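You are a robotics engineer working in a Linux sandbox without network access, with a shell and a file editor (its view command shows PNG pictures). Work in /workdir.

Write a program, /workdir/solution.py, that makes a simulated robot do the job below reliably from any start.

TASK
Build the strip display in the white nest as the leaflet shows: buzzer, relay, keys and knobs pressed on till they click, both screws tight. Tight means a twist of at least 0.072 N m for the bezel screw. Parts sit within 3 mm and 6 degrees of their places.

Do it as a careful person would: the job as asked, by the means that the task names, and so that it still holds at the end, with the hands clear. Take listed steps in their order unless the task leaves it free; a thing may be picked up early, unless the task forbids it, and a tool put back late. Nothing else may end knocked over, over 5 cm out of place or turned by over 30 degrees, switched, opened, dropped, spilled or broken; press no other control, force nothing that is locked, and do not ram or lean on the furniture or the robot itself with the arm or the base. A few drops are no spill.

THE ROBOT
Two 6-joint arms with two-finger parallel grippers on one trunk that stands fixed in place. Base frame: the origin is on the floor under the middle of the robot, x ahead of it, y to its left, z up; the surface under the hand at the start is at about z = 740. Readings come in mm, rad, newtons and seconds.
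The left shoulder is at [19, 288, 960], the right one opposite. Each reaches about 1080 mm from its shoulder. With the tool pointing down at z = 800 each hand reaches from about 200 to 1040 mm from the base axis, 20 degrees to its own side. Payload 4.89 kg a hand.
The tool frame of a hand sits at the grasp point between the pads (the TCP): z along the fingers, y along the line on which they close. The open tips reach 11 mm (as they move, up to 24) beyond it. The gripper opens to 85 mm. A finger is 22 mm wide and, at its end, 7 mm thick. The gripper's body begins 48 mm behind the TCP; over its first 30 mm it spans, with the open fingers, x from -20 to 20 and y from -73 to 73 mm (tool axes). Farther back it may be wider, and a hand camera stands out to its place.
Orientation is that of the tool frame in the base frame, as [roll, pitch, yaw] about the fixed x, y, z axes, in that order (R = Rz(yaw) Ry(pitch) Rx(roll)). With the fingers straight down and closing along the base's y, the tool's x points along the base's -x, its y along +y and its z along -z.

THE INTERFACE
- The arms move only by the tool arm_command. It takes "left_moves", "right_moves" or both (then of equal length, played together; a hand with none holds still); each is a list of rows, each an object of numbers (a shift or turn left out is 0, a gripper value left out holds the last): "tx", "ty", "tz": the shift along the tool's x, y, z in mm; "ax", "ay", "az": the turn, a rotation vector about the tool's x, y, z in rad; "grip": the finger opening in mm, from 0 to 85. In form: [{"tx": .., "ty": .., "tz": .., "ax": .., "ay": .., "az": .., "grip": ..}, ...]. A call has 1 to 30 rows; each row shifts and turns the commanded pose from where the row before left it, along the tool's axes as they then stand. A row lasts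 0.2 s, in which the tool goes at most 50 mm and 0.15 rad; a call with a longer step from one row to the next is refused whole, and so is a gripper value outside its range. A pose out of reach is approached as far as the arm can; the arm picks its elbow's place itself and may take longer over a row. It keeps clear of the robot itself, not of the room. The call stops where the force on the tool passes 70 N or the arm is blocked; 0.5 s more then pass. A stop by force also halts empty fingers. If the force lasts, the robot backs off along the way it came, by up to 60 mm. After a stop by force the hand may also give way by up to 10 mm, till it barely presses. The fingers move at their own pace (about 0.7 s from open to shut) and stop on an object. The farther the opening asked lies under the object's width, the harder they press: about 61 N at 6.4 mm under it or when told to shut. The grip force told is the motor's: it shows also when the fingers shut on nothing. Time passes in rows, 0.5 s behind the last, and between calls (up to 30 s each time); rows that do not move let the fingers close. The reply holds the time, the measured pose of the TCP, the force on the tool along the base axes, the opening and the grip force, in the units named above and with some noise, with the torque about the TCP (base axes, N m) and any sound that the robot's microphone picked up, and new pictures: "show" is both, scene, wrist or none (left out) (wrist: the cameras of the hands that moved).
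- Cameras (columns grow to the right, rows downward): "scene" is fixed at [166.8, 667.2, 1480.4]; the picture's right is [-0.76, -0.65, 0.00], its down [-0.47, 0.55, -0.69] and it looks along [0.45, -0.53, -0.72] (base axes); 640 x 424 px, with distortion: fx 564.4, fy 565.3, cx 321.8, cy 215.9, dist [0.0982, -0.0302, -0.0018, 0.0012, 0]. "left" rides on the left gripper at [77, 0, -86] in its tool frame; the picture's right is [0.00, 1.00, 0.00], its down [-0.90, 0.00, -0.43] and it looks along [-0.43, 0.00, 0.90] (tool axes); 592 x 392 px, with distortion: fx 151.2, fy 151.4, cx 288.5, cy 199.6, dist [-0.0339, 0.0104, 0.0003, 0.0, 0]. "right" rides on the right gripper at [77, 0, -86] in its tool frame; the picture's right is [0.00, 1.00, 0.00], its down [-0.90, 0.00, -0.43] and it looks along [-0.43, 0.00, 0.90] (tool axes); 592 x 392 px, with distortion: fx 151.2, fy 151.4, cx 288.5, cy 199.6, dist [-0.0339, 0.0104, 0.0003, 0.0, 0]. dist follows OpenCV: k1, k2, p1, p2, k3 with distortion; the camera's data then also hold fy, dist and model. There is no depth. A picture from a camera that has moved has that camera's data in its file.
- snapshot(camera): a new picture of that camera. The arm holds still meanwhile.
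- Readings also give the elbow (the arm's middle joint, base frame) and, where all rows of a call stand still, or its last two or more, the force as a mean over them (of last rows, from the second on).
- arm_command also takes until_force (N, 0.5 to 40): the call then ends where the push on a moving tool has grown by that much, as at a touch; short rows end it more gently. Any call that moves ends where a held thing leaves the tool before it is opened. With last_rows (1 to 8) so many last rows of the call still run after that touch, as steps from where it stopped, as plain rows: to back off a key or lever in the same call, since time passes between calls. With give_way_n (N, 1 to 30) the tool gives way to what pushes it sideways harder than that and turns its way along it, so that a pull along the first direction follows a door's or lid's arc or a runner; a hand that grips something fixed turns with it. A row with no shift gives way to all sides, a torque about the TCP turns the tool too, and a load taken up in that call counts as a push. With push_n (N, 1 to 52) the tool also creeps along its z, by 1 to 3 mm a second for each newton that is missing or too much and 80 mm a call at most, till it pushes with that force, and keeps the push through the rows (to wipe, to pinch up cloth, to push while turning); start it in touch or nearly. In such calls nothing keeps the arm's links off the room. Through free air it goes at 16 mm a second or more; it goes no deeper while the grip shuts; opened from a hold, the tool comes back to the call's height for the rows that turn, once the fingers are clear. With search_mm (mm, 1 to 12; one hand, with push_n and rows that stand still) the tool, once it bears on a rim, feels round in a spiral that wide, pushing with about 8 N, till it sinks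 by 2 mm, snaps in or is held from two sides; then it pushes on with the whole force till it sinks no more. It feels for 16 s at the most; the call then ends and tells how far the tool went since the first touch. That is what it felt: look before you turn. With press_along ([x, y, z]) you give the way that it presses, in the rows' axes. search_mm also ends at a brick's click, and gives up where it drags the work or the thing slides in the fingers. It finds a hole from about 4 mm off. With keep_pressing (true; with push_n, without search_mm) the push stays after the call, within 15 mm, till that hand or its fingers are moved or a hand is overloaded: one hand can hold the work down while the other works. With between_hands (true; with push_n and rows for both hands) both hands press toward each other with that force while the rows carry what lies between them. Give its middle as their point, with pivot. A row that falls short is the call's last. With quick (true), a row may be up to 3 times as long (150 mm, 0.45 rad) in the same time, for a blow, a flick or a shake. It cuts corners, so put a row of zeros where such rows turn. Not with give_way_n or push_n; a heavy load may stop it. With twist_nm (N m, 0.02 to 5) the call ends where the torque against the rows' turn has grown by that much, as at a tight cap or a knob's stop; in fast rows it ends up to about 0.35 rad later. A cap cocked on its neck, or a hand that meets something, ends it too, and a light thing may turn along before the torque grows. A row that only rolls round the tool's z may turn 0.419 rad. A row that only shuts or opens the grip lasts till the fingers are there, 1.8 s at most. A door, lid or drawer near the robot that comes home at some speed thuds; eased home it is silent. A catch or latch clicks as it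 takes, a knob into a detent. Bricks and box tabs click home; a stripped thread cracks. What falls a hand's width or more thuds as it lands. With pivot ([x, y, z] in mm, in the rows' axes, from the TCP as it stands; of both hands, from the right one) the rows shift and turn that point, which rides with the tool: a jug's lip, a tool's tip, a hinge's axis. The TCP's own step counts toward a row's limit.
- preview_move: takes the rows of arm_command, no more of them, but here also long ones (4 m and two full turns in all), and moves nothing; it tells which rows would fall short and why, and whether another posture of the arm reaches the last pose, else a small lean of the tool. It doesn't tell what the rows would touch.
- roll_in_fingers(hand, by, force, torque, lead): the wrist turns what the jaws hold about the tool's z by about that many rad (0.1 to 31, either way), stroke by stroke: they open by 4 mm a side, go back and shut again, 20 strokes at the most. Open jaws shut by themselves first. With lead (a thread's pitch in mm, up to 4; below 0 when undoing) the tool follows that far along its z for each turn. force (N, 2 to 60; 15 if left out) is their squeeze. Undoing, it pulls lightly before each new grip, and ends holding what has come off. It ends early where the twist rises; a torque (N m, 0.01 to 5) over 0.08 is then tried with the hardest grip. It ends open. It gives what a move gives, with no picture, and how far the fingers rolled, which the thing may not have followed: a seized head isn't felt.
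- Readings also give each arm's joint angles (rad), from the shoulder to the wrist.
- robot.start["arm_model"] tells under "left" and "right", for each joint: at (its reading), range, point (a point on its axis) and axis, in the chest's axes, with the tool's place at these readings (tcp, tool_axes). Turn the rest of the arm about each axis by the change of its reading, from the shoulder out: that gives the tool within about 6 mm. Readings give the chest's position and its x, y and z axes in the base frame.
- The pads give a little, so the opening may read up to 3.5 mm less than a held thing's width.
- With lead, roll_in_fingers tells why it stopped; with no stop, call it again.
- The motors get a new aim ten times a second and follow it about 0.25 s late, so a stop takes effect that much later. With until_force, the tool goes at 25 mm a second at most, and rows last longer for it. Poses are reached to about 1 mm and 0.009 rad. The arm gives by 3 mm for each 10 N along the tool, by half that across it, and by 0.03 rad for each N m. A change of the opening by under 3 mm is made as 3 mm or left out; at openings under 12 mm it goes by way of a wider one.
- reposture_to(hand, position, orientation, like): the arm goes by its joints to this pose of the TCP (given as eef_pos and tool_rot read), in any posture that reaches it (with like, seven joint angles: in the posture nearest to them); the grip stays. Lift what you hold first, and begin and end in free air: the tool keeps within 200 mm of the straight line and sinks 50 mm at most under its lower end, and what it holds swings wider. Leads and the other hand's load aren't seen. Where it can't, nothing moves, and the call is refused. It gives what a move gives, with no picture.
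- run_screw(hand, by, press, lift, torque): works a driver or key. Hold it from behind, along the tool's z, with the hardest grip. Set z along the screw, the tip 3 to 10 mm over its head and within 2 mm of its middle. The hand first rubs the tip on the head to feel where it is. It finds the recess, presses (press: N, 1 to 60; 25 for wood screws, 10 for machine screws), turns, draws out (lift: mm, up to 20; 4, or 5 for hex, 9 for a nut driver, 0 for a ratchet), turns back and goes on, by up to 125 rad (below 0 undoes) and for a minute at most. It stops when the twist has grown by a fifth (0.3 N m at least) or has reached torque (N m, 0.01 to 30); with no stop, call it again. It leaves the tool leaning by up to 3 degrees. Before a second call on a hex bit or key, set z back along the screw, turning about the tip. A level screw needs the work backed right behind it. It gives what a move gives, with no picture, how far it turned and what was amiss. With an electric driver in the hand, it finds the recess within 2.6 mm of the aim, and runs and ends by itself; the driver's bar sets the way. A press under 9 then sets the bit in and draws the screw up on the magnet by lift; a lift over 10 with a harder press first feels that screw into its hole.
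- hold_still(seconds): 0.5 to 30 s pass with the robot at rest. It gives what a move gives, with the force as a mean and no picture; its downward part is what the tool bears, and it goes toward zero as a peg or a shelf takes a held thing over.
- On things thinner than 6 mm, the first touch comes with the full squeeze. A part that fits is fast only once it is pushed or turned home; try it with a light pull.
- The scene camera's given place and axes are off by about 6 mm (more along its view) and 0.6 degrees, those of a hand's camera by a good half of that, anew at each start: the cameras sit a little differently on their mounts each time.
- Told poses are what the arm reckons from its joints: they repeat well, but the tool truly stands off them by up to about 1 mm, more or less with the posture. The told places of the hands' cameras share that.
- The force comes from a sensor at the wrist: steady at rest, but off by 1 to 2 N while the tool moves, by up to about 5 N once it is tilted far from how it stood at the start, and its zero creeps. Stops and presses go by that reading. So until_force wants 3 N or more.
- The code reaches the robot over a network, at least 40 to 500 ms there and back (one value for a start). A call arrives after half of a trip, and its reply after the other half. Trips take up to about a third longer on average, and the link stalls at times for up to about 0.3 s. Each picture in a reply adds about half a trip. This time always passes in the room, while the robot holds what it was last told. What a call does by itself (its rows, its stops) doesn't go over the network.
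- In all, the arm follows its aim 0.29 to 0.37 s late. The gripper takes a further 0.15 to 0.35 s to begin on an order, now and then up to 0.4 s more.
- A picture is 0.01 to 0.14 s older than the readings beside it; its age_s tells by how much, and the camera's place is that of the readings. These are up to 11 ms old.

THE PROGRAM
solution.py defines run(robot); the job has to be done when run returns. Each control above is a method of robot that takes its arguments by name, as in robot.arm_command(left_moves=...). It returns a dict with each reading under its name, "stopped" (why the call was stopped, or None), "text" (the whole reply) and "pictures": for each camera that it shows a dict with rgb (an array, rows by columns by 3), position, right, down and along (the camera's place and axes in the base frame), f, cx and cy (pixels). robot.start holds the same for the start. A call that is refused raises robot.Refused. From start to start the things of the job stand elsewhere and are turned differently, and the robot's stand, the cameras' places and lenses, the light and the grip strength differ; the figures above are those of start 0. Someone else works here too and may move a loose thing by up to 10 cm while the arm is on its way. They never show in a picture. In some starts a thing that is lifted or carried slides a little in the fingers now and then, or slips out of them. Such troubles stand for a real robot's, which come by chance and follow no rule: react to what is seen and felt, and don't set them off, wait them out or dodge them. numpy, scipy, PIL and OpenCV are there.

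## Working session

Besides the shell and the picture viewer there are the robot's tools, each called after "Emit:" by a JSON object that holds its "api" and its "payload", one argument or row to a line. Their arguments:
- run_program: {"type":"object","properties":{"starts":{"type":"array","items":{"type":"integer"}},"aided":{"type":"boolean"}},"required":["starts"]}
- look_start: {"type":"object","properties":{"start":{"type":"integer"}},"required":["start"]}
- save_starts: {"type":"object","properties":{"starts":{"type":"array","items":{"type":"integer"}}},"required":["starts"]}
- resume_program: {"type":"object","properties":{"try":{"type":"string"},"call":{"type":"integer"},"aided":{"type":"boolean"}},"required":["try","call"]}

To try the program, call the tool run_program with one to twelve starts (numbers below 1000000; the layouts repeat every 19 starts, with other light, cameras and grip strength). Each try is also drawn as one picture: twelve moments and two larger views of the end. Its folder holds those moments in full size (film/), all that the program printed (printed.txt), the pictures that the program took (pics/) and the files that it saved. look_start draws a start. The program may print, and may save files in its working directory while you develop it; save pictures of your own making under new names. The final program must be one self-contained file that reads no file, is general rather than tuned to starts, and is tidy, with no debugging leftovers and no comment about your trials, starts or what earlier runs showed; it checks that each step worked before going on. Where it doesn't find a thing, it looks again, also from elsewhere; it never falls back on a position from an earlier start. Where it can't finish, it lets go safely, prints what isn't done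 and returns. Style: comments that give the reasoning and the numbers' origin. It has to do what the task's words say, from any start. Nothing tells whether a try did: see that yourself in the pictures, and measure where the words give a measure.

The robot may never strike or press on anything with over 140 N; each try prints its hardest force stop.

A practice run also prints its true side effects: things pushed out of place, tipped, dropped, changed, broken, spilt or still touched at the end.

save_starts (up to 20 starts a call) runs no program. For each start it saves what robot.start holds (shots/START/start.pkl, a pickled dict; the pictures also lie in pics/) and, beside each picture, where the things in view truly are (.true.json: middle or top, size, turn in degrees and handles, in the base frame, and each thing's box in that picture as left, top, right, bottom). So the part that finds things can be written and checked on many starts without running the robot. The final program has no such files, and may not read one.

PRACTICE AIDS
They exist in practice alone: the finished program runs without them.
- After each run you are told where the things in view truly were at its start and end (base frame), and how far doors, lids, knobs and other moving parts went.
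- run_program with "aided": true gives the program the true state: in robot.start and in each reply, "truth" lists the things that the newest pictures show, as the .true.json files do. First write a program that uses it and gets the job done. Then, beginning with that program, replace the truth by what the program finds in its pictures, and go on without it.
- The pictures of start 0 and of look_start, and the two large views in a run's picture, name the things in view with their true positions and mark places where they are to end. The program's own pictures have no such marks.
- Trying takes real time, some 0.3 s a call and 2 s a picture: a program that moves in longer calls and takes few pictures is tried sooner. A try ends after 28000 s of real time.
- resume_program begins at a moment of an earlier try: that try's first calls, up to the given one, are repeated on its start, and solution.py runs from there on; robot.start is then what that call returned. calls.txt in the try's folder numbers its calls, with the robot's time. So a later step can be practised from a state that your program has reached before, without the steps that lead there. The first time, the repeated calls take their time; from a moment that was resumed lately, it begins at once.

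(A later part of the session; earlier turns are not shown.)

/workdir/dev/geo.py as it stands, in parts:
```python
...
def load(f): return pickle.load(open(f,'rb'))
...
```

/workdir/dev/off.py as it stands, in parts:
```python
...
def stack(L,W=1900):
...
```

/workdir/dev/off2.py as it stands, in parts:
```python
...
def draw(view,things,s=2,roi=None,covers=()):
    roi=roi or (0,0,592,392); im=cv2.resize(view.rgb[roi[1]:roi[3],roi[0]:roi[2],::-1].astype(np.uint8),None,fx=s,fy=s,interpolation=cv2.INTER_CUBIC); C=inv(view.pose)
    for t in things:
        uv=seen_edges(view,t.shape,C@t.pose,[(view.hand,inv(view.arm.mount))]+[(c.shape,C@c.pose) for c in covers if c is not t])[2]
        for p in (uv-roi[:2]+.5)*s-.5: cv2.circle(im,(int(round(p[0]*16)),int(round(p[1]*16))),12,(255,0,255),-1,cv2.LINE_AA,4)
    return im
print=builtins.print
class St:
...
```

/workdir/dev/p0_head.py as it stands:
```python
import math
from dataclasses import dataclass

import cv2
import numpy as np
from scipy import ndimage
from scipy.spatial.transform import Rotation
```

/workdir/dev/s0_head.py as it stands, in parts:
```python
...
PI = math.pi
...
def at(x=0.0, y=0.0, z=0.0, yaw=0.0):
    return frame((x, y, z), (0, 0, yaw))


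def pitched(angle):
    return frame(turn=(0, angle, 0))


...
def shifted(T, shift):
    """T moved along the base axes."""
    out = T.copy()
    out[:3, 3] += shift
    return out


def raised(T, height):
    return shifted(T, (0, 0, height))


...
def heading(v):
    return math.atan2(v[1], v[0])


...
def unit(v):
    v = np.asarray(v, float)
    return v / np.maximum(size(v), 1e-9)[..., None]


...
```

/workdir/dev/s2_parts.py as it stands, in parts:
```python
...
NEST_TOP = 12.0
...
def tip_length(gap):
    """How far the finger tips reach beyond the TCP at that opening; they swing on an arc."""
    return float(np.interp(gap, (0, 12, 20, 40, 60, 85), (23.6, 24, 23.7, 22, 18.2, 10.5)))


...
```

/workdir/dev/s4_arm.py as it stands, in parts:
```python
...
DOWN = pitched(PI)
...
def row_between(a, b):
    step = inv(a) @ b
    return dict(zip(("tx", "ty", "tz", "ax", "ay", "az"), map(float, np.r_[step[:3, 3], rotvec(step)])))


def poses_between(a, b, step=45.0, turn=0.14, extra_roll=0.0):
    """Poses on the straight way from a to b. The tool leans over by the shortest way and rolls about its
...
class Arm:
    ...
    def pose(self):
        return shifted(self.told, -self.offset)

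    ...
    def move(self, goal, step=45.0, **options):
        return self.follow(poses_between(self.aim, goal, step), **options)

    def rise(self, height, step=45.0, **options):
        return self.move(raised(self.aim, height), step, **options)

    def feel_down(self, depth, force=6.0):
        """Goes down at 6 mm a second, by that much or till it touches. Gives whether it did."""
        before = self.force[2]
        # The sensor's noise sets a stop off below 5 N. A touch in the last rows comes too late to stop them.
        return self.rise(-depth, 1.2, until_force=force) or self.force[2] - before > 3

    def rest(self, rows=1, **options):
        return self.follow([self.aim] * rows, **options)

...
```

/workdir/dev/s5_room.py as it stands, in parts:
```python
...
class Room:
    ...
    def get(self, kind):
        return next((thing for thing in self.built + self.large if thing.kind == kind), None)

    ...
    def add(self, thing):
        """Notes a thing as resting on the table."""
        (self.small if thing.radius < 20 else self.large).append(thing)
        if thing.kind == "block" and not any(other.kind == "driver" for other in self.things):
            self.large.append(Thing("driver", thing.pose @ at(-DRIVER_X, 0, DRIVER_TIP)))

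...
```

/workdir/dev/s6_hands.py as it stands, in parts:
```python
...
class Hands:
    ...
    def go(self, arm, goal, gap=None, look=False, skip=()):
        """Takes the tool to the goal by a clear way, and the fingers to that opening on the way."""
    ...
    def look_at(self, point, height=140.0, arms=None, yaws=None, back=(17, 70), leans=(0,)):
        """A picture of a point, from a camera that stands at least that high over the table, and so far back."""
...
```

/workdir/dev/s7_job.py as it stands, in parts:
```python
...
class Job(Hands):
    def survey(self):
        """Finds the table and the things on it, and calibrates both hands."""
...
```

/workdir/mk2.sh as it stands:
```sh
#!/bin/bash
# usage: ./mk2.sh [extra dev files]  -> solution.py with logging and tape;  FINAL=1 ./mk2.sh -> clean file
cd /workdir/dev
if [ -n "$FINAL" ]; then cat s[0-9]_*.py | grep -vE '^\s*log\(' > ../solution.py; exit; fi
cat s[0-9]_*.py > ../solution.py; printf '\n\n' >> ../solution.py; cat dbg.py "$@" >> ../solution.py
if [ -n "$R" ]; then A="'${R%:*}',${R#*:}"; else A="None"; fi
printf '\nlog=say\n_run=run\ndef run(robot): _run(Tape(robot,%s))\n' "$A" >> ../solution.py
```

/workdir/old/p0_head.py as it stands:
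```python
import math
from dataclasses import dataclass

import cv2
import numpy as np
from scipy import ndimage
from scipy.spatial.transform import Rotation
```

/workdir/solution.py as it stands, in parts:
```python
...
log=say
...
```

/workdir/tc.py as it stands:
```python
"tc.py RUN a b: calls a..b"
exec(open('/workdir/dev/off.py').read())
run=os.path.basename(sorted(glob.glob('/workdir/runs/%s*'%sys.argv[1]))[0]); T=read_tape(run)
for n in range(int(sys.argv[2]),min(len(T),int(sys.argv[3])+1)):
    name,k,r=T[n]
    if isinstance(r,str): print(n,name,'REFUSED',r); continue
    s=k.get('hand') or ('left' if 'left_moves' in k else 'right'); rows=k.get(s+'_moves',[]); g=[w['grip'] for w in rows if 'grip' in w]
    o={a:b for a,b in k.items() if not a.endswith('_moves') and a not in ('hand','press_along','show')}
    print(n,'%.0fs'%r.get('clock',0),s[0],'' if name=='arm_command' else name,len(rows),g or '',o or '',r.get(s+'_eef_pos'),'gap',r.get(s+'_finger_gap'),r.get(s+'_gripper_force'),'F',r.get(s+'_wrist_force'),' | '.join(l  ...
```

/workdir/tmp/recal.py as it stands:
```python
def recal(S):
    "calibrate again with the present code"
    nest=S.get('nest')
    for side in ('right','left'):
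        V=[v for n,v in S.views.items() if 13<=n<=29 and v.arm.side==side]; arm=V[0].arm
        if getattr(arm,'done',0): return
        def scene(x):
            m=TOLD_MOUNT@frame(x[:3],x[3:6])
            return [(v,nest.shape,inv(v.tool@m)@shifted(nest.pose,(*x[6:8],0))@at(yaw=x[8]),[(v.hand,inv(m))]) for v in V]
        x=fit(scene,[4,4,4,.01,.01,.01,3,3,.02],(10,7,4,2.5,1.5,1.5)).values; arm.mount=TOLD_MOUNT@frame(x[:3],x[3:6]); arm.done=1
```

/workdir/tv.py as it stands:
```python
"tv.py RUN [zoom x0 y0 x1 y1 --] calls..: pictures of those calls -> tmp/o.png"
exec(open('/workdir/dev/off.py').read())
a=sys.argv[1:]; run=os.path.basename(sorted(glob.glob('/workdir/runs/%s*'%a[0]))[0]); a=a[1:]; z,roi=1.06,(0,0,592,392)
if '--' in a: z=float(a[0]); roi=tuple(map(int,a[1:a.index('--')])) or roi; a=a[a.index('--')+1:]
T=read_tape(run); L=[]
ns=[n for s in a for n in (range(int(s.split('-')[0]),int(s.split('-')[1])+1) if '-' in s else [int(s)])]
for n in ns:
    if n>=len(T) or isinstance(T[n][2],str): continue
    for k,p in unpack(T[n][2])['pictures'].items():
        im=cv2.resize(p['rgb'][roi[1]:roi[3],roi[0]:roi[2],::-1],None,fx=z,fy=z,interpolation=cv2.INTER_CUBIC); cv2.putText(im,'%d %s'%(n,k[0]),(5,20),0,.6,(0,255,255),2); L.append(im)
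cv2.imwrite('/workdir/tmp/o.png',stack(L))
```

```bash
cd /workdir; ./lg 028_start3 243 400 150 | grep -v "plan\| gap "
```

```text
#243 at [0.04 0.28 0.56] [ 0.6 -0.3 2.1]
#246 inspect screen [ 0.26 -0.25 0.82] [11.47 4.26 -0.45] 1.0 316
#246 STEP the bezel at 0, 0 mm from the strip's middle 635.0
#247 find bezel [-0.2 -0.8] 1.0
#248 take bezel [-0.2 0.59] 0.99
#254 work [-0.24 0.35 0.75] 0.94 418
#254 load bezel [ 0.24 -0.03 0.33] [-0.37 -1.95 -2.77] 0.94 398
#255 load bezel [0.01 0.03 0.01] [ 0.07 -0.22 -0.1 ] 0.95 398
#255 work [0. 0. 0.] 0.0 0
#258 at [0.1 0.17 0.39] [-0.5 -0.9 4.2]
#261 inspect bezel [ 0.29 -0.34 1.02] [-5.72 -3.65 2.99] 0.91 366
#261 STEP the screw at -112, 0 mm from the strip's middle 672.7
#262 find screw (([753.46, 92.46, 741.88]), ([-0. , 0.99, 0.16])) 0.29
#266 find screw (([ 505.32, -282.7 , 741.88]), ([0.98, 0.08, 0.16])) 0.76
#267 take screw [ 3.33 -0.13] 0.7
#267 Again, since the screw isn't where it was.
#268 find screw (([ 481.72, -211.97, 741.88]), ([ 0.93, -0.32, 0.16])) 0.8
#269 take screw [ 3.17 -0.81] 0.71
#269 Again, since the screw isn't where it was.
#270 find screw (([ 481.91, -211.55, 741.88]), ([ 0.91, -0.39, 0.16])) 0.78
#271 take screw [0. 0.] 0.73
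#277 down screw [ 0.54 -0.18 0.07] [ 0.6 -0.1 -0.2]
#279 find screw (([402.84, -59.92, 741.88]), ([0.99, 0.02, 0.16])) 0.73
#280 take screw [0. 0.] 0.68
#283 table 0.2118810100475912 True [0.4 1.3 0.3]
#287 work [0.07 1.29 0.38] 0.92 154
#289 at [-0.66 -0.3 2.79] [-0.5 0.6 1.5]
#290 searched [ 0.34 0.48 -2.96] [-0.6 0.8 2. ] stopped in row 5 (right hand): it sank and bears again, or is held from two sides; the commanded pose 
#292 work [-0.25 0.01 0.96] 0.98 302
#292 inspect screw [ 0.61 -1.17 -0.3 ] [-2.58 2.08 0. ] 0.88 41
#292 STEP the screw at 112, 0 mm from the strip's middle 769.7
#293 find screw (([ 505.27, -282.77, 741.88]), ([0.98, 0.1 , 0.16])) 0.81
#294 take screw [ 3.08 -0.06] 0.76
#294 Again, since the screw isn't where it was.
#295 find screw (([ 505.69, -283.09, 741.88]), ([0.98, 0.11, 0.16])) 0.8
#296 take screw [0. 0.] 0.72
#302 down screw [-0.19 -0.24 -0.24] [-0.3 0.2 0.8]
#304 find screw (([ 427.02, -132.2 , 741.88]), ([0.74, 0.65, 0.16])) 0.76
#305 take screw [0. 0.] 0.74
#308 table 0.011881010047545715 True [-0.2 2. 0.8]
#312 work [-0.55 -1.55 -0.09] 0.87 133
#314 at [-0.24 -0.09 -2.21] [ 0.8 0. -0.6]
#316 work [0.66 0.5 0.41] 0.86 291
#316 inspect screw [-0.26 -0.01 0.03] [ 1.67 1.8 -0. ] 0.9 41
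#316 STEP tightening the screws 828.9
#317 work [-0.13 -0.46 0.62] 0.91 376
#318 driver [ 713.01 -387.34 745. ] 0.9
#319 take driver [-1.8 -1.23] 0.71
#324 load driver [-6.63 -0.19 3.31] [ 6.23 -50.33 -32.72] 0.9 181
#327 screw it turns freely and follows no thread None 0.0 -0.2999999999999998 [ -1.01 -1.66 -18.79]
#328 rest 0.010000000000000002 -0.10000000000000009 -18.892468192092792
#330 lift -0.009999999999999998 0.20000000000000018 -16.892468192092792
#332 lift -0.019999999999999997 -0.5 -14.79246819209277
#334 lift -0.019999999999999997 0.0 -12.692468192092747
#336 lift -0.019999999999999997 -0.20000000000000018 -10.692468192092747
#338 lift -0.019999999999999997 -0.5 -8.79246819209277
#340 load driver [0.47 0.25 2.84] [-4.05 23.28 31.86] 0.88 164
#343 screw the bit has found no recess None -0.02 -0.5999999999999996 [ -3. -2.96 -19.73]
#344 rest -0.010000000000000002 -0.5 -19.734046050368534
#346 lift -0.03 -0.19999999999999973 -17.63404605036851
#348 lift -0.02 -0.09999999999999964 -15.734046050368534
#350 lift -0.02 0.20000000000000018 -13.833940164889668
#352 lift -0.02 0.20000000000000018 -11.934046050368465
#354 lift -0.04 -0.09999999999999964 -9.833940164889668
#356 load driver [0.16 0.17 0.7 ] [-5.43 16.97 0.53] 0.78 153
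#359 driver back [-0.19 -0.17 59.46]
#360 STEP the knob at -92, 0 mm from the strip's middle 1067.2
#361 find knob (([671.69, 37.82, 740. ]), ([-0., 0., 1.])) 0.82
#362 take knob [-3.29 -1.69] 0.92
#362 Again, since the knob isn't where it was.
#363 find knob (([669.41, 37.92, 740. ]), ([0., 0., 1.])) 0.82
#364 take knob [-1.08 -1.81] 0.97
#369 work [0.3 0.41 0.31] 0.98 317
#371 at [ 0.05 -0.48 0.94] [ 0.5 -0.2 1.1]
#375 pressed True -0.8623546828031294 [-5.6 -4.4 28.6]
#378 work [0.27 0.1 0.71] 0.94 236
#378 inspect knob [ 1.03 1.17 -1.92] [-7.97 3.01 0.02] 1.0 72
#378 STEP the knob at 92, 0 mm from the strip's middle 1111.8
#379 find knob (([ 399.95, -287.57, 740. ]), ([0., 0., 1.])) 0.82
#380 take knob [ 1.17 -0.71] 0.89
#385 work [-0.38 -0.55 0.01] 0.88 185
#387 at [ 0.51 -0.18 8.8 ] [ 1. -0.3 0. ]
#388 searched [2. 1.1 0.9] [ 0.1 -0.5 1.1] stopped in row 5 (right hand): it sank and bears again, or is held from two sides; the commanded pose is no
#392 pressed True -0.9003152557334033 [-4.1 -0.5 28.2]
#395 work [0.18 0.53 0.53] 0.87 404
#395 inspect knob [-1.2 -0.06 0.46] [ 2.25 -3.3 -0. ] 0.92 72
#397 The strip display is built.
```

```bash
cd /workdir; python3 tc.py 028_start1 238 243 400 | cut -c1-520; echo; python3 tc.py 028_start6 101 104 400 | cut -c1-520; echo; python3 tc.py 028_start13 60 61 400 | cut -c1-520; ./lg 028_start13 60 90; grep -E "pressed|searched" runs/028_start{1,3}/log.txt | cut -c1-150
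```

```text
238 600s l  1 [22.0]  [519.8, 66.8, 790.1] gap 21.6 0.1 F [-0.3, 0.3, 0.5] 
239 603s l  13 [85.0]  [521.9, 9.5, 812.6] gap 85.1 0.0 F [-0.3, 0.7, 0.2] 
240 606s l  11   [369.8, 317.6, 789.6] gap 85.1 0.1 F [-0.5, 0.2, 0.3] 
241 611s l  11   [329.9, 700.5, 1098.4] gap 85.1 0.0 F [0.1, -0.1, -0.1] 
242 616s r  27 [85.0]  [305.7, 338.6, 807.7] gap 84.7 0.0 F [-0.2, -0.5, -0.1] right hand out of reach, approached as far as the arm can: row 25 (row 25: the arm would meet the other arm; short by 44.0 mm and 0.07 rad)
243 622s r  24   [334.3, -701.1, 1098.3] gap 84.7 0.0 F [-0.2, -0.4, -0.3] 

101 274s l  1 [4.0]  [616.2, -264.9, 765.0] gap 10.8 28.2 F [-1.4, 1.6, 0.6] 
102 276s l  2   [615.5, -264.8, 781.0] gap 10.8 28.9 F [-1.0, 1.8, 0.8] 
103 280s l  11   [459.3, -262.1, 799.2] gap 10.8 28.1 F [-1.4, 1.6, 0.8] left hand out of reach, approached as far as the arm can: row 6 (row 6: the arm would meet the other arm; short by 9.0 mm and 0.0 rad)
104 281s l  2   [459.5, -262.1, 804.2] gap 10.8 28.4 F [-1.3, 1.4, 1.0] left hand out of reach, approached as far as the arm can: row 1 (row 1: the arm would meet the other arm; short by 5.0 mm and 0.0 rad)

60 178s l  13   [330.5, 700.1, 1100.8] gap 85.1 0.1 F [0.5, 0.9, -0.3] 
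61 184s r  26 [85.0]  [268.3, 261.3, 821.6] gap 85.1 0.2 F [-0.2, -1.1, 0.3] right hand out of reach, approached as far as the arm can: row 23 (row 23: the arm would meet the other arm; short by 15.0 mm and 0.017 rad)
#61 Again, since the arm fell short of its aim.
#64 find buzzer (([243.97, 227.62, 740. ]), ([-0., 0., 1.])) 1.0
#64 plan buzzer ('right', 0.0, (10.3))
#67 find buzzer (([244.1 , 227.57, 740. ]), ([-0., -0., 1.])) 0.97
#67 plan buzzer ('right', 0.0, (8.8))
#68 take buzzer [0.71 0.66] 0.8
#71 gap 14.1 14 [-0.6 -0.5 0. ]
#73 work [0.02 0.34 0.09] 0.85 348
#75 at [3.87 0.3 4.9 ] [-0.6 -0.7 0.6]
#76 searched [-1.59 -1.52 1.32] [-0.4 -2.3 1.3] stopped in row 5 (right hand): it sank and bears again, or is held from two sides;
#80 pressed True -0.5978254773450544 [-3.5 -6.5 27.8]
#83 work [-1.13 0.75 -0.77] 0.8 706
#83 inspect buzzer [-1.1 1.19 -0.39] [-0.12 -0.34 0. ] 0.93 44
#83 STEP the relay at -28, 0 mm from the strip's middle 259.1
#84 find relay (([247.04, 47.49, 740. ]), ([-0., 0., 1.])) 0.97
#84 plan relay None
#84 plan relay None
#84 Stopped, since the relay can't be gripped where it is. Not done: the relay at -28, 0 mm from the strip's middle, and the 14 st
runs/028_start1/log.txt:#72   pressed True -0.387665647825429 [-7.3  3.1 28. ]
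runs/028_start1/log.txt:#89   pressed True -0.4863198978641776 [-6.7  2.8 28.1]
runs/028_start1/log.txt:#119   pressed False 0.31645906272058255 [-9.4  5.4 51.5]
runs/028_start1/log.txt:#159   pressed True -0.5779662738701745 [-7.   4.5 29.7]
runs/028_start1/log.txt:#200   pressed False 0.524266449571428 [-10.    6.9  51.2]
runs/028_start3/log.txt:#71   pressed True -0.5918208978130224 [-8.3  3.1 28.9]
runs/028_start3/log.txt:#88   pressed True -0.38405447341199306 [-7.1  5.3 30.6]
runs/028_start3/log.txt:#125   searched [ 0.99 -0.9   0.72] [ 0.2 -0.3  1.3] stopped in row 5 (right hand): it sank and bears again, or is held from t
runs/028_start3/log.txt:#153   pressed True -0.2783675690478731 [-4.7 -0.4 28.8]
runs/028_start3/log.txt:#182   pressed True -0.37570986823550356 [-5.2 -0.3 30.3]
runs/028_start3/log.txt:#290   searched [ 0.34  0.48 -2.96] [-0.6  0.8  2. ] stopped in row 5 (right hand): it sank and bears again, or is held from t
runs/028_start3/log.txt:#375   pressed True -0.8623546828031294 [-5.6 -4.4 28.6]
runs/028_start3/log.txt:#388   searched [2.  1.1 0.9] [ 0.1 -0.5  1.1] stopped in row 5 (right hand): it sank and bears again, or is held from two sid
runs/028_start3/log.txt:#392   pressed True -0.9003152557334033 [-4.1 -0.5 28.2]
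```

```bash
cd /workdir
python3 - <<'E'
exec(open('/workdir/dev/off2.py').read())
L=[]
for n in (318,319,324,339,340,356):
    s=St('028_start3',n)
    if s.view is None: print('no',n); continue
    th=[t for t in s.things if t.kind in('driver','screw','bezel','block')]
    L.append(draw(s.view,th,1.3,(90,0,500,392)))
cv2.imwrite('tmp/o.png',np.vstack([np.hstack(L[:3]),np.hstack(L[3:6])]) if len(L)==6 else stack(L))
E
python3 tc.py 028_start3 319 327 200 | cut -c1-330;python3 tc.py 028_start3 356 360 100 | cut -c1-230
```

```text
319 837s r  7 [62.0]  [713.2, -387.4, 999.9] gap 62.4 0.2 F [0.3, 0.3, -0.3] 
320 839s r  6   [711.5, -388.9, 958.3] gap 62.4 0.1 F [0.4, 0.1, 0.1] 
321 841s r  8  {'until_force': 6} [711.7, -388.7, 941.0] gap 62.4 0.0 F [1.0, -0.2, -0.1] 
322 844s r  1 [34.0]  [711.7, -388.6, 941.2] gap 42.8 46.6 F [0.2, 0.2, 2.3] 
323 846s r  10   [711.3, -388.9, 1020.8] gap 42.8 46.6 F [0.5, -0.1, -3.6] 
324 849s r  11   [583.5, 12.3, 1005.8] gap 42.8 46.7 F [1.2, -1.0, -3.6] 
325 851s r  2   [582.2, 10.7, 1001.7] gap 42.8 46.5 F [1.0, -0.2, -3.6] 
326 852s r  3   [582.2, 10.7, 1001.6] gap 42.8 47.9 F [1.3, 0.1, -3.5] 
327 946s r run_screw 0  {'by': 60, 'press': 10, 'lift': 4, 'torque': 0.09} [584.9, 9.1, 982.9] gap 42.0 43.3 F [0.4, 0.2, -3.8] turned: 0.0 | stopped: it turns freely and follows no thread
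356 1061s r  10   [709.1, -391.5, 1022.1] gap 42.0 44.5 F [0.3, 0.4, -3.4] 
357 1062s r  1   [708.2, -392.9, 1017.9] gap 42.0 44.0 F [0.4, -0.2, -3.1] 
358 1064s r  22  {'until_force': 8} [708.5, -393.2, 1007.2] gap 42.0 44.1 F [0.3, -0.2, -2.5] stopped in row 7 (right hand): the force on the tool changed by as much as was asked; the commanded 
359 1066s r  8  {'until_force': 6.0} [708.5, -393.2, 1007.2] gap 42.0 44.2 F [0.2, -0.4, -2.4] stopped in row 4 (right hand): the force on the tool changed by as much as was asked; the commanded 
360 1067s r  1 [62.0]  [708.0, -393.7, 1007.3] gap 62.4 0.0 F [-0.2, -0.5, -0.1] 
```

View /workdir/tmp/o.png

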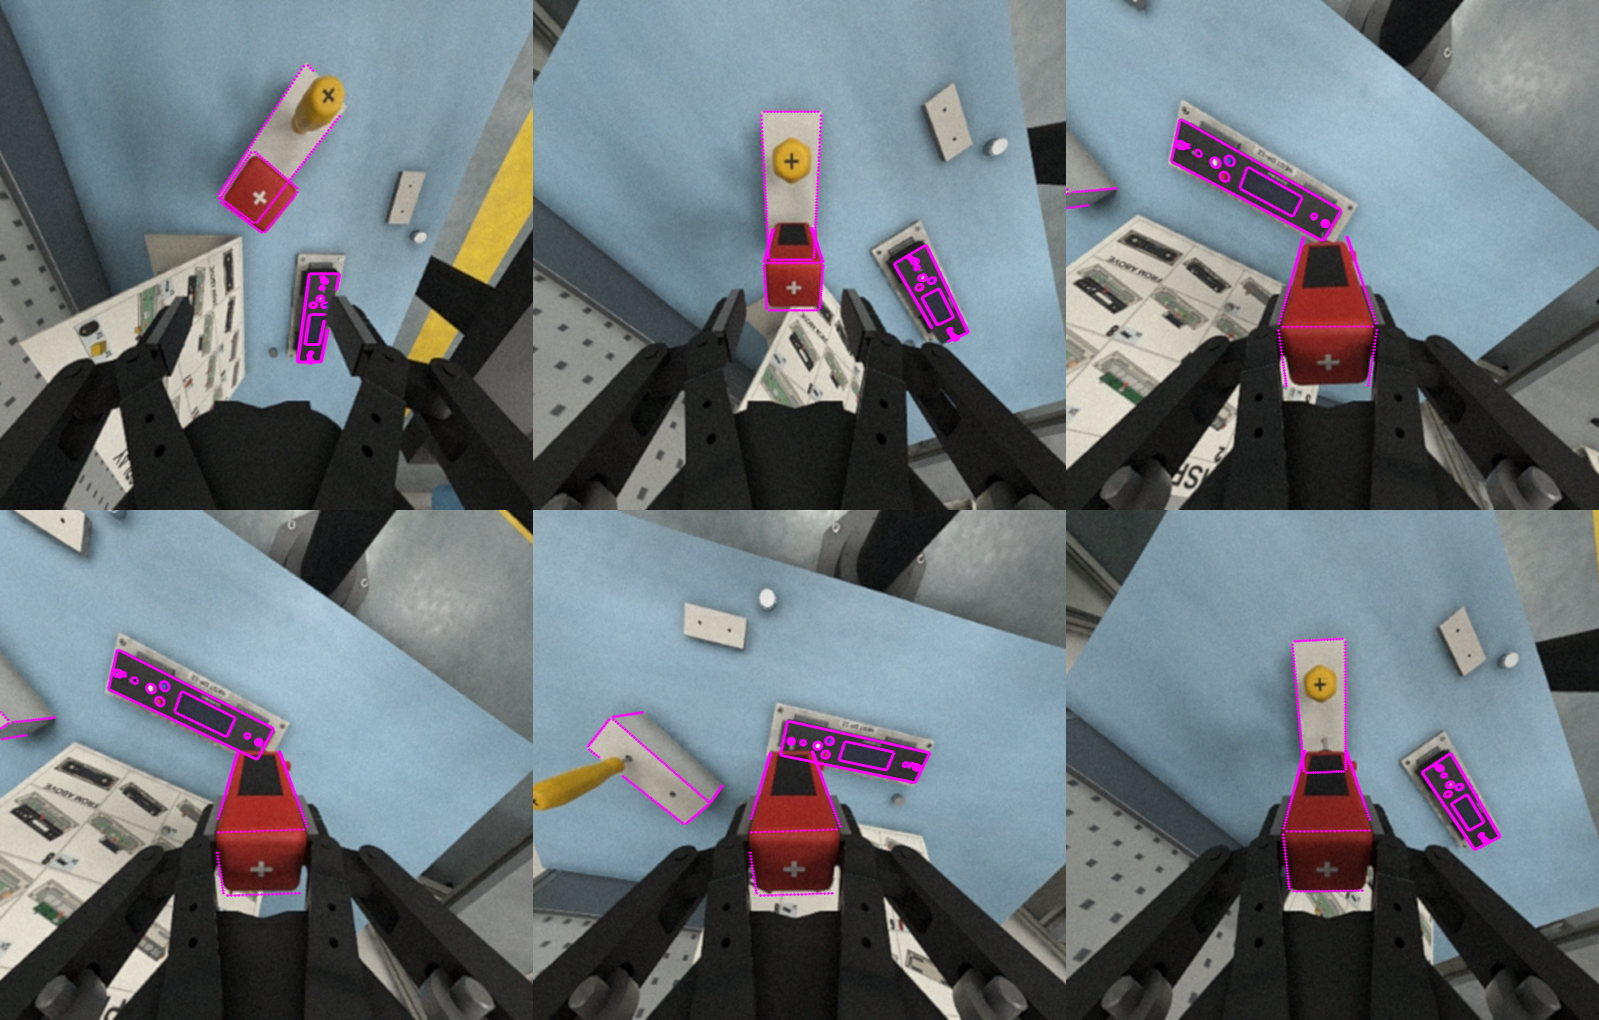

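```bash
cd /workdir; python3 tv.py 028_start3 5 250 150 330 230 -- 324 339 340 355 356; python3 tc.py 028_start3 353 356 10 | cut -c1-150
```

```text
353 1055s r  1   [583.3, -214.8, 994.9] gap 42.0 43.3 F [0.3, -0.6, -4.1] 
354 1056s r  3   [583.3, -214.8, 994.7] gap 42.0 43.9 F [0.7, -0.4, -3.8] 
355 1058s r  4   [583.1, -214.9, 1009.7] gap 42.0 44.1 F [1.0, 0.3, -4.2] 
356 1061s r  10   [709.1, -391.5, 1022.1] gap 42.0 44.5 F [0.3, 0.4, -3.4] 
```

View /workdir/tmp/o.png

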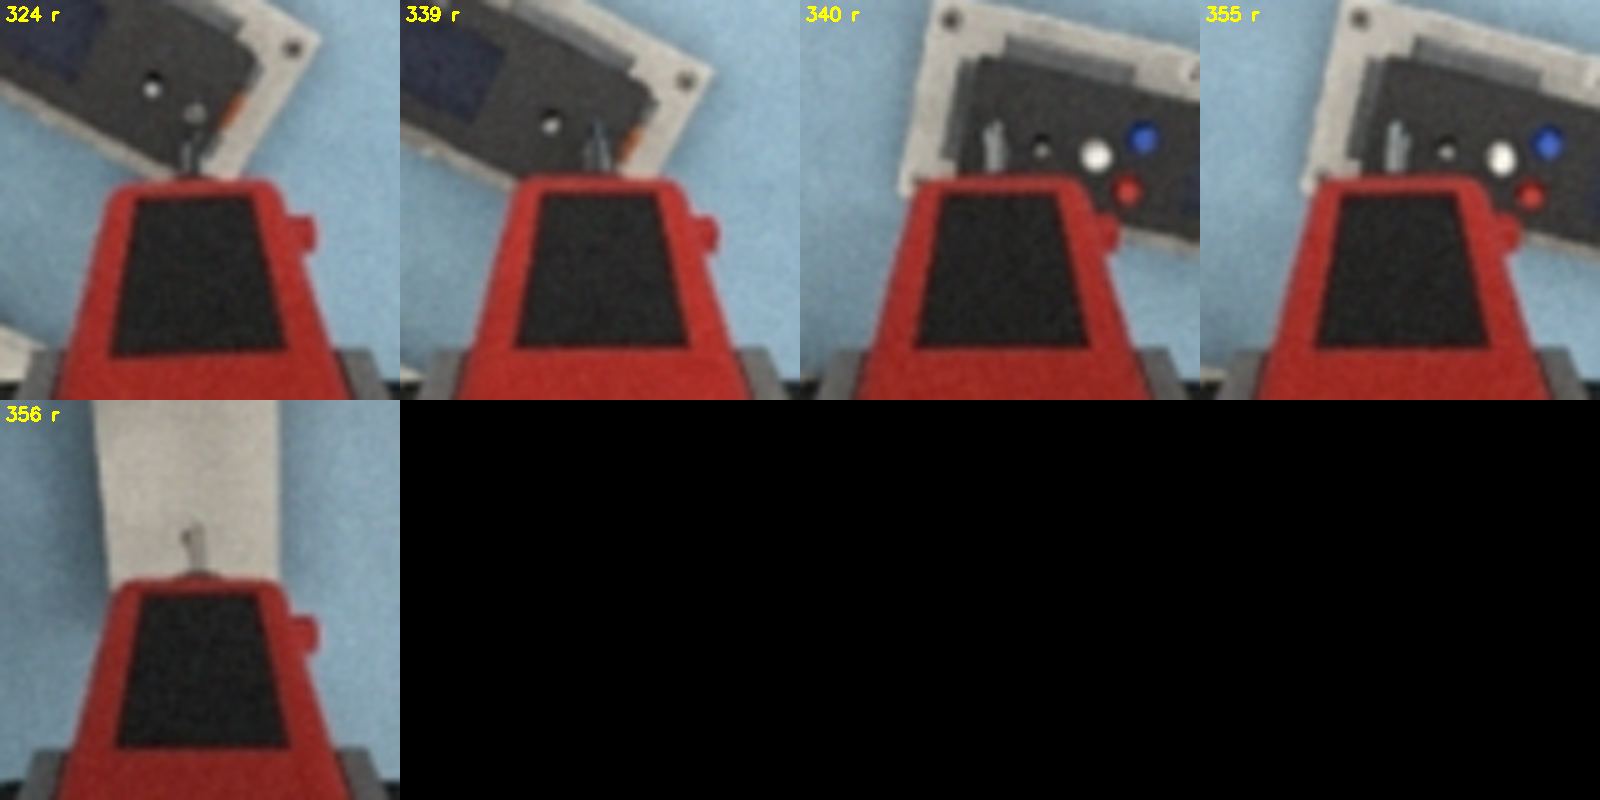

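```bash
cd /workdir; python3 - <<'E'
import json,glob
seen=set()
for s in range(19):
    for f in glob.glob('shots/%d/pics/*.true.json'%s)+glob.glob('shots/%d/*.true.json'%s):
        d=json.load(open(f)); L=d if isinstance(d,list) else d.get('things',d)
        for t in L:
            if any(w in t['name'] for w in('driver','block','bar')) and (s,t['name']) not in seen:
                seen.add((s,t['name']))
                if s in(0,3): print(s,{k:v for k,v in t.items() if k!='box'})
                elif 'electric' in t['name']: print(s,t.get('middle'),t.get('turn') or t.get('turned'),end='; ')
E
sed -n '/^def bundle/,/^def getview/p' dev/off.py; cat tmp/recal.py | head -30; ls runs/005_start0 | grep -i driver
```

```text
def bundle(build,P,free,scene,sig,reaches=(5,3,2,1.5,1.5,1.5)):
    """build(P)->dict of shapes; scene(x)-> list of (view,key,pose,covers). fits x and P[free]"""
    P=dict(P); x=np.zeros(len(sig)); sig=np.r_[sig,[3.0]*len(free)]; P0=np.array([P[k] for k in free],float)
    for reach in reaches:
        S=build(P); marks=[];st=[]
        for view,key,pose,covers in scene(x):
            idx,points,uv,n,sg=seen_edges(view,S[key],pose,covers); off,s=find_edges(view,uv,n,sg,reach)
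            marks.append((idx,inv(pose)[:3,3],n,uv+off[:,None]*n,len(S[key].edges(inv(pose)[:3,3])[0]))); st.append(s)
        st=np.concatenate(st)
        def mis(x,S):
            out=[]
            for (view,key,pose,_),(idx,eye,n,goal,N) in zip(scene(x),marks):
                pts=S[key].edges(eye)[0]; assert len(pts)==N
                out.append(((view.pixels(apply(pose,pts[idx]))-goal)*n).sum(1))
            return np.concatenate(out)
        r=mis(x,S); J=[(mis(x+1e-4*np.eye(len(x))[i],S)-r)/1e-4 for i in range(len(x))]
        for k in free:
            try: J.append((mis(x,build({**P,k:P[k]+1e-4}))-r)/1e-4)
            except AssertionError: J.append((mis(x,build({**P,k:P[k]-1e-4}))-r)/-1e-4)
        J=np.array(J).T; trust=np.clip((st-2)/6,0,1)/.16; step=np.zeros(J.shape[1]); cur=np.r_[x,np.array([P[k] for k in free])-P0]
        for sc in (reach,reach/2,reach/3,reach/4,reach/4):
            w=trust/(1+((r+J@step)/sc)**2); info=J.T@(J*w[:,None])+np.diag(sig**-2.); step=-np.linalg.solve(info,J.T@(w*r)+cur/sig**2)
        x=x+step[:len(x)]
        for k,d in zip(free,step[len(x):]): P[k]+=d
        rr=r+J@step
    sd=np.sqrt(np.diag(np.linalg.inv(info)))
    print('n',len(rr),'share',np.mean((abs(rr)<1)&(st>3)).round(3),'mad',np.median(abs(rr[st>3])).round(3))
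    print(' '.join(f'{k}={P[k]:.2f}({s:.2f})' for k,s in zip(free,sd[len(x):])))
    return x,P,sd
def getview(f):
def recal(S):
    "calibrate again with the present code"
    nest=S.get('nest')
    for side in ('right','left'):
        V=[v for n,v in S.views.items() if 13<=n<=29 and v.arm.side==side]; arm=V[0].arm
        if getattr(arm,'done',0): return
        def scene(x):
            m=TOLD_MOUNT@frame(x[:3],x[3:6])
            return [(v,nest.shape,inv(v.tool@m)@shifted(nest.pose,(*x[6:8],0))@at(yaw=x[8]),[(v.hand,inv(m))]) for v in V]
        x=fit(scene,[4,4,4,.01,.01,.01,3,3,.02],(10,7,4,2.5,1.5,1.5)).values; arm.mount=TOLD_MOUNT@frame(x[:3],x[3:6]); arm.done=1
driver0.pkl
driver1.pkl
driver2.pkl
driver3.pkl
```

```bash
cd /workdir; ls shots/3 shots/3/pics 2>/dev/null| head; f=$(find shots/3 -name '*scene*.true.json'); python3 - <<'E'
import json,glob
for s in range(19):
    names={}
    for f in glob.glob('/workdir/shots/%d/**/*.true.json'%s,recursive=True):
        d=json.load(open(f))
        for t in (d if isinstance(d,list) else next(v for v in d.values() if isinstance(v,list))):
            n=t.get('name') or t.get('label'); names[n]=t
    if s==0: print(list(names))
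    print(s,[(n[:8],{k:v for k,v in t.items() if k not in('box','name')}) for n,t in names.items() if 'driver' in n or 'bar' in n]) if s<2 else 0
exec(open('/workdir/dev/off2.py').read())
L=[]
for i in range(4):
    d=pickle.load(open('/workdir/runs/005_start0/driver%d.pkl'%i,'rb'))
    p=d['pictures'] if 'pictures' in d else d
    p=p.get('right',p); L.append(cv2.resize(p['rgb'][:300,150:450,::-1],None,fx=1.33,fy=1.33,interpolation=cv2.INTER_CUBIC))
cv2.imwrite('/workdir/tmp/o.png',np.hstack(L))
E
```

```text
shots/3:
pics
start.pkl

shots/3/pics:
000_left.json
000_left.png
000_left.true.json
000_right.json
000_right.png
['rear housing', 'circuit board', 'orange spacer', 'screen module', 'front bezel', 'round buzzer', 'yellow relay', 'red key cap', 'blue key cap', 'white key cap', 'bezel screw', 'silver knob']
0 []
1 []Traceback (most recent call last):
  File "<stdin>", line 15, in <module>
IndexError: only integers, slices (`:`), ellipsis (`...`), numpy.newaxis (`None`) and integer or boolean arrays are valid indices
```

View /workdir/tmp/o.png

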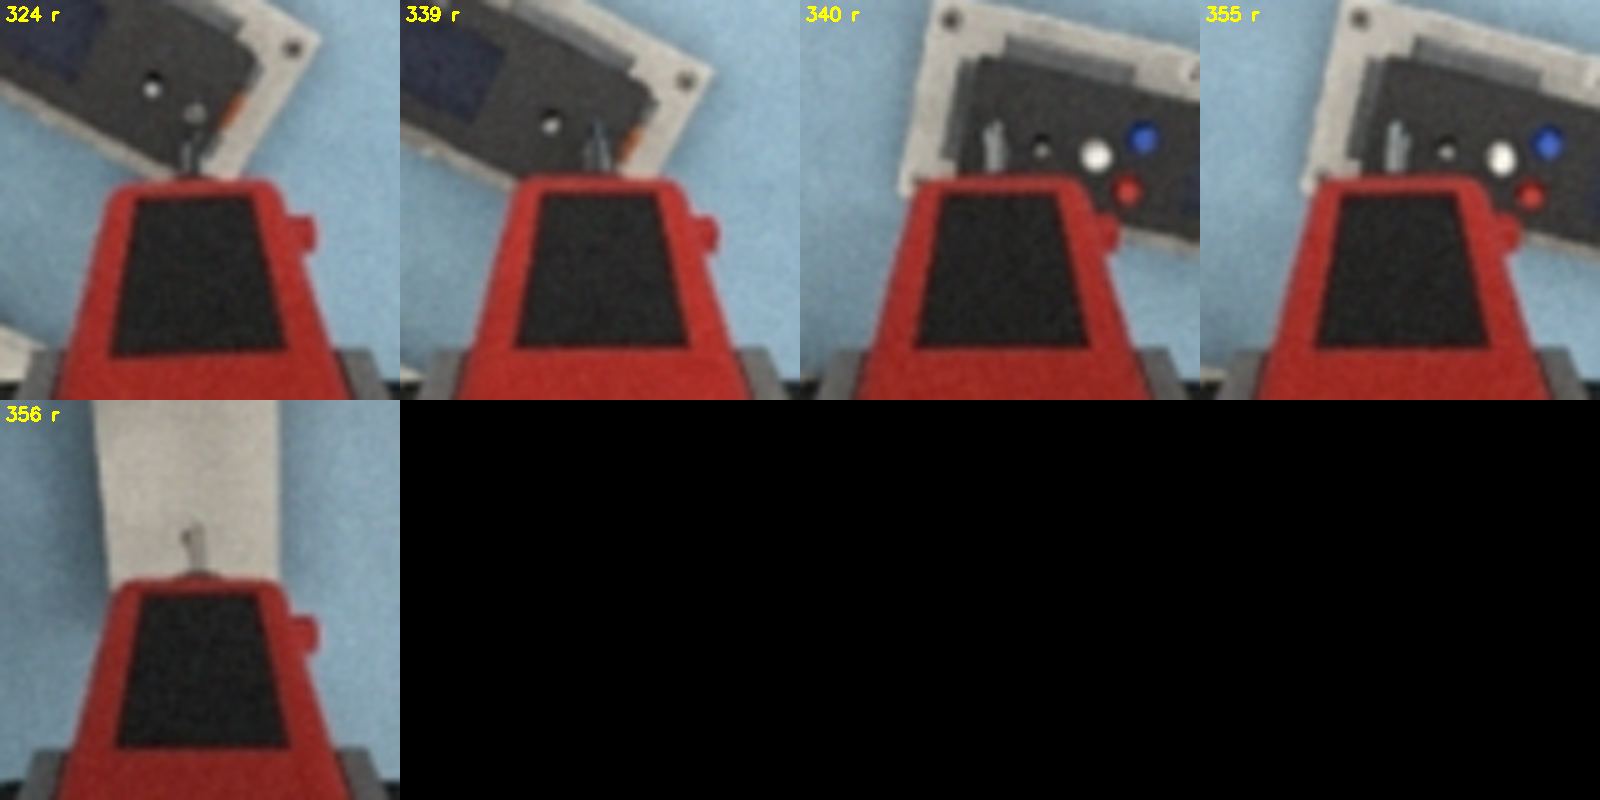

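```bash
cd /workdir; cat > dev/xa.py <<'E'
def run(robot):
    job=Job(robot); job.survey(); room=job.room
    L,R=job.arms
    # driver views
    d=room.get('driver'); b=room.get('block')
    yaw0=heading(b.pose[:3,0])
    for k in range(8):
        for h,back in ((330,60),(200,130)):
            try: job.look_at(d.middle+(0,0,50),h,[R],[yaw0+k*PI/4],back=(back,)); log('driver view',k,h)
            except Trouble as e: log('no',k,h,e)
    # pushes on the nest
    nest=room.built[0]
    for arm in (R,L):
        top=nest.pose@at(z=NEST_TOP+tip_length(0),yaw=PI/2)@DOWN
        inward_=unit(np.r_[(arm.shoulder-top[:3,3])[:2],0])
        for slope,step,F in ((0,1.5,20),(0.06,1.5,20),(0,1.5,40),(0.06,3,40)):
            job.go(arm,raised(top,6),gap=0); arm.feel_down(9); p0=arm.pose[:3,3].copy()
            t=arm.move(shifted(arm.aim,30*(slope*inward_-(0,0,1))),step,until_force=F)
            log('push',arm.side,slope,step,F,t,arm.force,arm.pose[:3,3]-p0,arm.reply['text'][-260:].replace('\n','|'))
            arm.rest(3); log('  rest',arm.force); arm.rise(10)
        for slope in (0,0.06,0.12):
            job.go(arm,raised(top,6),gap=0); arm.feel_down(9); p0=arm.pose[:3,3].copy()
            arm.rest(5,push_n=40,press_along=[float(v) for v in arm.aim[:3,:3].T@(slope*inward_-(0,0,1))])
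            log('push_n',arm.side,slope,arm.force,'along inward',arm.force@inward_,arm.pose[:3,3]-p0)
            t=arm.rise(20,1.5,until_force=6); log('  ease',t,arm.force,arm.pose[:3,3]-p0)
            arm.rest(3); log('  rest',arm.force); arm.rise(25); log('  up',(arm.pose-arm.aim)[:3,3]); arm.aim=arm.pose
    job.go(job.arm,job.arm.home,gap=85)
    res=[]
    for arm in job.arms:
        for y in range(-450,451,75):
            for lean,to in [(0,0)]+[(l,t*PI/2) for l in (0.61,-0.96) for t in range(4)]:
                poses=[at(x,y,775,to)@pitched(lean)@DOWN for x in range(560,199,-20)]
                first=poses_between(arm.aim,raised(poses[0],100),200,0.6)
                poses=first+poses
                rows=[row_between(a,c) for a,c in zip([arm.aim]+poses,poses)]
                try: r=robot.preview_move(**{arm.side+'_moves':rows})['text']
                except robot.Refused as e: r='REFUSED '+str(e)
                res.append((arm.side,y,lean,to,len(first),poses,r))
    pickle.dump(res,open('previews.pkl','wb'))
E
./mk2.sh xa.py
```

```text
(no output)
```

Emit:
{"api": "run_program", "payload": {
  "starts": [3]
}}

```text
start 3: the program ran to its end; ended at 375 s after 362 calls; force stops 0; side effects: none; picture: runs/029_start3/film.png
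truly, at the start (base frame, mm): rear housing middle [751.0, 226.0, 755.0], turned -169.0 degrees; circuit board middle [571.0, 199.0, 757.0], turned -97.0 degrees; orange spacer middle [491.0, 29.0, 745.0], turned 100.0 degrees; orange spacer middle [399.0, -167.0, 745.0], turned -153.0 degrees; orange spacer middle [409.0, -220.0, 745.0], turned -27.0 degrees; orange spacer middle [570.0, -284.0, 745.0], turned 54.0 degrees; screen module middle [481.0, -504.0, 744.0], turned -11.0 degrees; front bezel middle [419.0, 46.0, 752.0], turned 83.0 degrees; round buzzer middle [650.0, 149.0, 745.0], turned -162.0 degrees; yellow relay middle [502.0, -167.0, 745.0], turned -115.0 degrees; red key cap middle [397.0, -396.0, 745.0], turned -8.0 degrees; blue key cap middle [698.0, -47.0, 745.0], turned 83.0 degrees; white key cap middle [467.0, -277.0, 745.0], turned 128.0 degrees; bezel screw middle [516.0, -282.0, 743.0], turned -114.0 degrees; bezel screw middle [492.0, -216.0, 743.0], turned 98.0 degrees; silver knob middle [670.0, 36.0, 747.0], turned -110.0 degrees
truly, at the end (base frame, mm): rear housing middle [751.0, 226.0, 755.0], turned -169.0 degrees; circuit board middle [571.0, 199.0, 757.0], turned -97.0 degrees; orange spacer middle [491.0, 29.0, 745.0], turned 100.0 degrees; orange spacer middle [399.0, -167.0, 745.0], turned -153.0 degrees; orange spacer middle [409.0, -220.0, 745.0], turned -27.0 degrees; orange spacer middle [570.0, -284.0, 745.0], turned 54.0 degrees; screen module middle [481.0, -504.0, 744.0], turned -11.0 degrees; front bezel middle [419.0, 46.0, 752.0], turned 83.0 degrees; round buzzer middle [650.0, 149.0, 745.0], turned -162.0 degrees; yellow relay middle [502.0, -167.0, 745.0], turned -115.0 degrees; red key cap middle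 [397.0, -396.0, 745.0], turned -8.0 degrees; blue key cap middle [698.0, -47.0, 745.0], turned 83.0 degrees; white key cap middle [467.0, -277.0, 745.0], turned 128.0 degrees; bezel screw middle [516.0, -282.0, 743.0], turned -114.0 degrees; bezel screw middle [492.0, -216.0, 743.0], turned 98.0 degrees; silver knob middle [670.0, 36.0, 747.0], turned -110.0 degrees
```

```bash
cd /workdir; ./lg 029_start3 30 400 105 | grep -v "driver view"; grep -c "driver view" runs/029_start3/log.txt; python3 - <<'E'
import pickle,re,collections
R=pickle.load(open('/workdir/runs/029_start3/previews.pkl','rb'))
print(R[0][-1][:600]); print(R[60][-1][:600])
C=collections.Counter(m for r in R for m in set(re.findall(r'row \d+: ([^;)]*)',r[-1])))
print(C)
E
```

```text
#31 calibration left [-2.73 -1.55 -9.2 ] [-7.44 1.52 2.34] [ 0.49 -0.68 -0. ] 0.5 0.9964819700967458 5
#32 room [('block', 689.0, -422.0), ('driver', 714.0, -389.0), ('leaflet', 933.0, -73.0), ('bezel', 419.0
#53 push right 0 1.5 20 True [0. 0.4 1.2] [0. 0. 0.] position: [0.2, 0.0, 960.0]|chest axes: [[1.0, 0.0, 
#54 rest [ 0.1 -0.1 0. ]
#58 push right 0.06 1.5 20 True [ 0.2 -0.4 0.7] [0. 0. 0.] position: [0.2, 0.0, 960.0]|chest axes: [[1.0,
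#59 rest [ 0.2 -0.4 0. ]
#63 push right 0 1.5 40 True [-0.2 0.1 3.5] [ 0.3 0. -0.1] chest position: [0.2, 0.0, 960.0]|chest axes: 
#64 rest [-1.1 0.2 3.8]
#68 push right 0.06 3 40 True [ 0.1 -0.7 2.2] [ 0.3 0. -0.1] |chest position: [0.1, 0.0, 960.0]|chest axe
#69 rest [-0.7 -0.6 2.9]
#73 push_n right 0 [-10.1 -4.3 40.4] along inward 10.859988755773625 [ 0. 0. -0.1]
#74 ease True [0.1 0. 0.8] [-0.1 -0.1 0. ]
#75 rest [ 0.1 -0.1 0.3]
#76 up [ 0.6 -0.45 0.53]
#79 push_n right 0.06 [-7.2 -3.1 39.9] along inward 7.759851476281654 [ 0. 0. -0.1]
#80 ease True [0.1 0.4 0.2] [-0.1 0. -0.1]
#81 rest [ 0.6 0.6 -0.4]
#82 up [-0.45 -0.52 0.23]
#85 push_n right 0.12 [-3.4 -3.7 40.9] along inward 4.830863192720864 [ 0. -0.1 0. ]
#86 ease True [-0.1 0.8 1.5] [-0.6 -0.8 0. ]
#87 rest [ 0. 0.1 -0.2]
#88 up [-1.12 -0.22 -0.08]
#92 push left 0 1.5 20 True [-0.8 -0.1 2.5] [-0.1 0.1 0. ] ]|chest position: [0.1, 0.0, 960.1]|chest axes
#93 rest [-0.3 0. 1.1]
#97 push left 0.06 1.5 20 True [-0.4 0.5 2.2] [0. 0.1 0. ] ]|chest position: [0.1, 0.0, 960.1]|chest axes
#98 rest [-0.1 -0.3 1. ]
#102 push left 0 1.5 40 True [-0.7 0.1 4.6] [0.1 0. 0. ] |chest position: [0.1, 0.0, 960.1]|chest axes: [
#103 rest [-0.2 0. 4.1]
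#107 push left 0.06 3 40 True [-0.2 -0.6 4.1] [ 0.2 -0.2 0. ] position: [0.2, 0.0, 960.1]|chest axes: [[1
#108 rest [-0.2 -0.7 3.4]
#112 push_n left 0 [-10. 8. 40.8] along inward 12.734468614964982 [ 0. 0. -0.1]
#113 ease True [-0.1 -0.5 0.9] [ 0.1 -0.1 0.1]
#114 rest [-0.3 -0.9 0.7]
#115 up [ 0.08 0.08 -0.15]
#118 push_n left 0.06 [-8. 5.6 40.5] along inward 9.62457136309773 [-0.1 0. -0.1]
#119 ease True [-0.6 -0.1 1.2] [-0.2 0.1 0. ]
#120 rest [-0.2 -0.6 0.4]
#121 up [-0.67 0.6 0.15]
#124 push_n left 0.12 [-3.6 1.9 40.5] along inward 3.894729378516429 [ 0. 0.2 -0.2]
#125 ease True [-0.1 -0.6 1. ] [-0.9 1.3 -0.4]
#126 rest [-0.1 -0.7 0.2]
#127 up [-1.5 0. 0.3]
16
left hand would fall short: row 6, 7, 8, 9, 10, 11, 12, 13, 14, 15, 16, 18, 19, 20, 21, 22, 23, 24, 25 (row 6: joint 3 at its end (1 is at the shoulder); short by 105.0 mm and 0.0 rad; no clear posture reaches the last pose from here)
left hand would fall short: row 22, 23 (row 22: the arm would meet the robot's body; short by 18.0 mm and 0.0 rad; no clear posture reaches the last pose from here)
Counter({"the arm would meet the robot's body": 104, 'joint 3 at its end (1 is at the shoulder': 43, 'the arm would meet the other arm': 22, 'joint 6 at its end (1 is at the shoulder': 21})
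```

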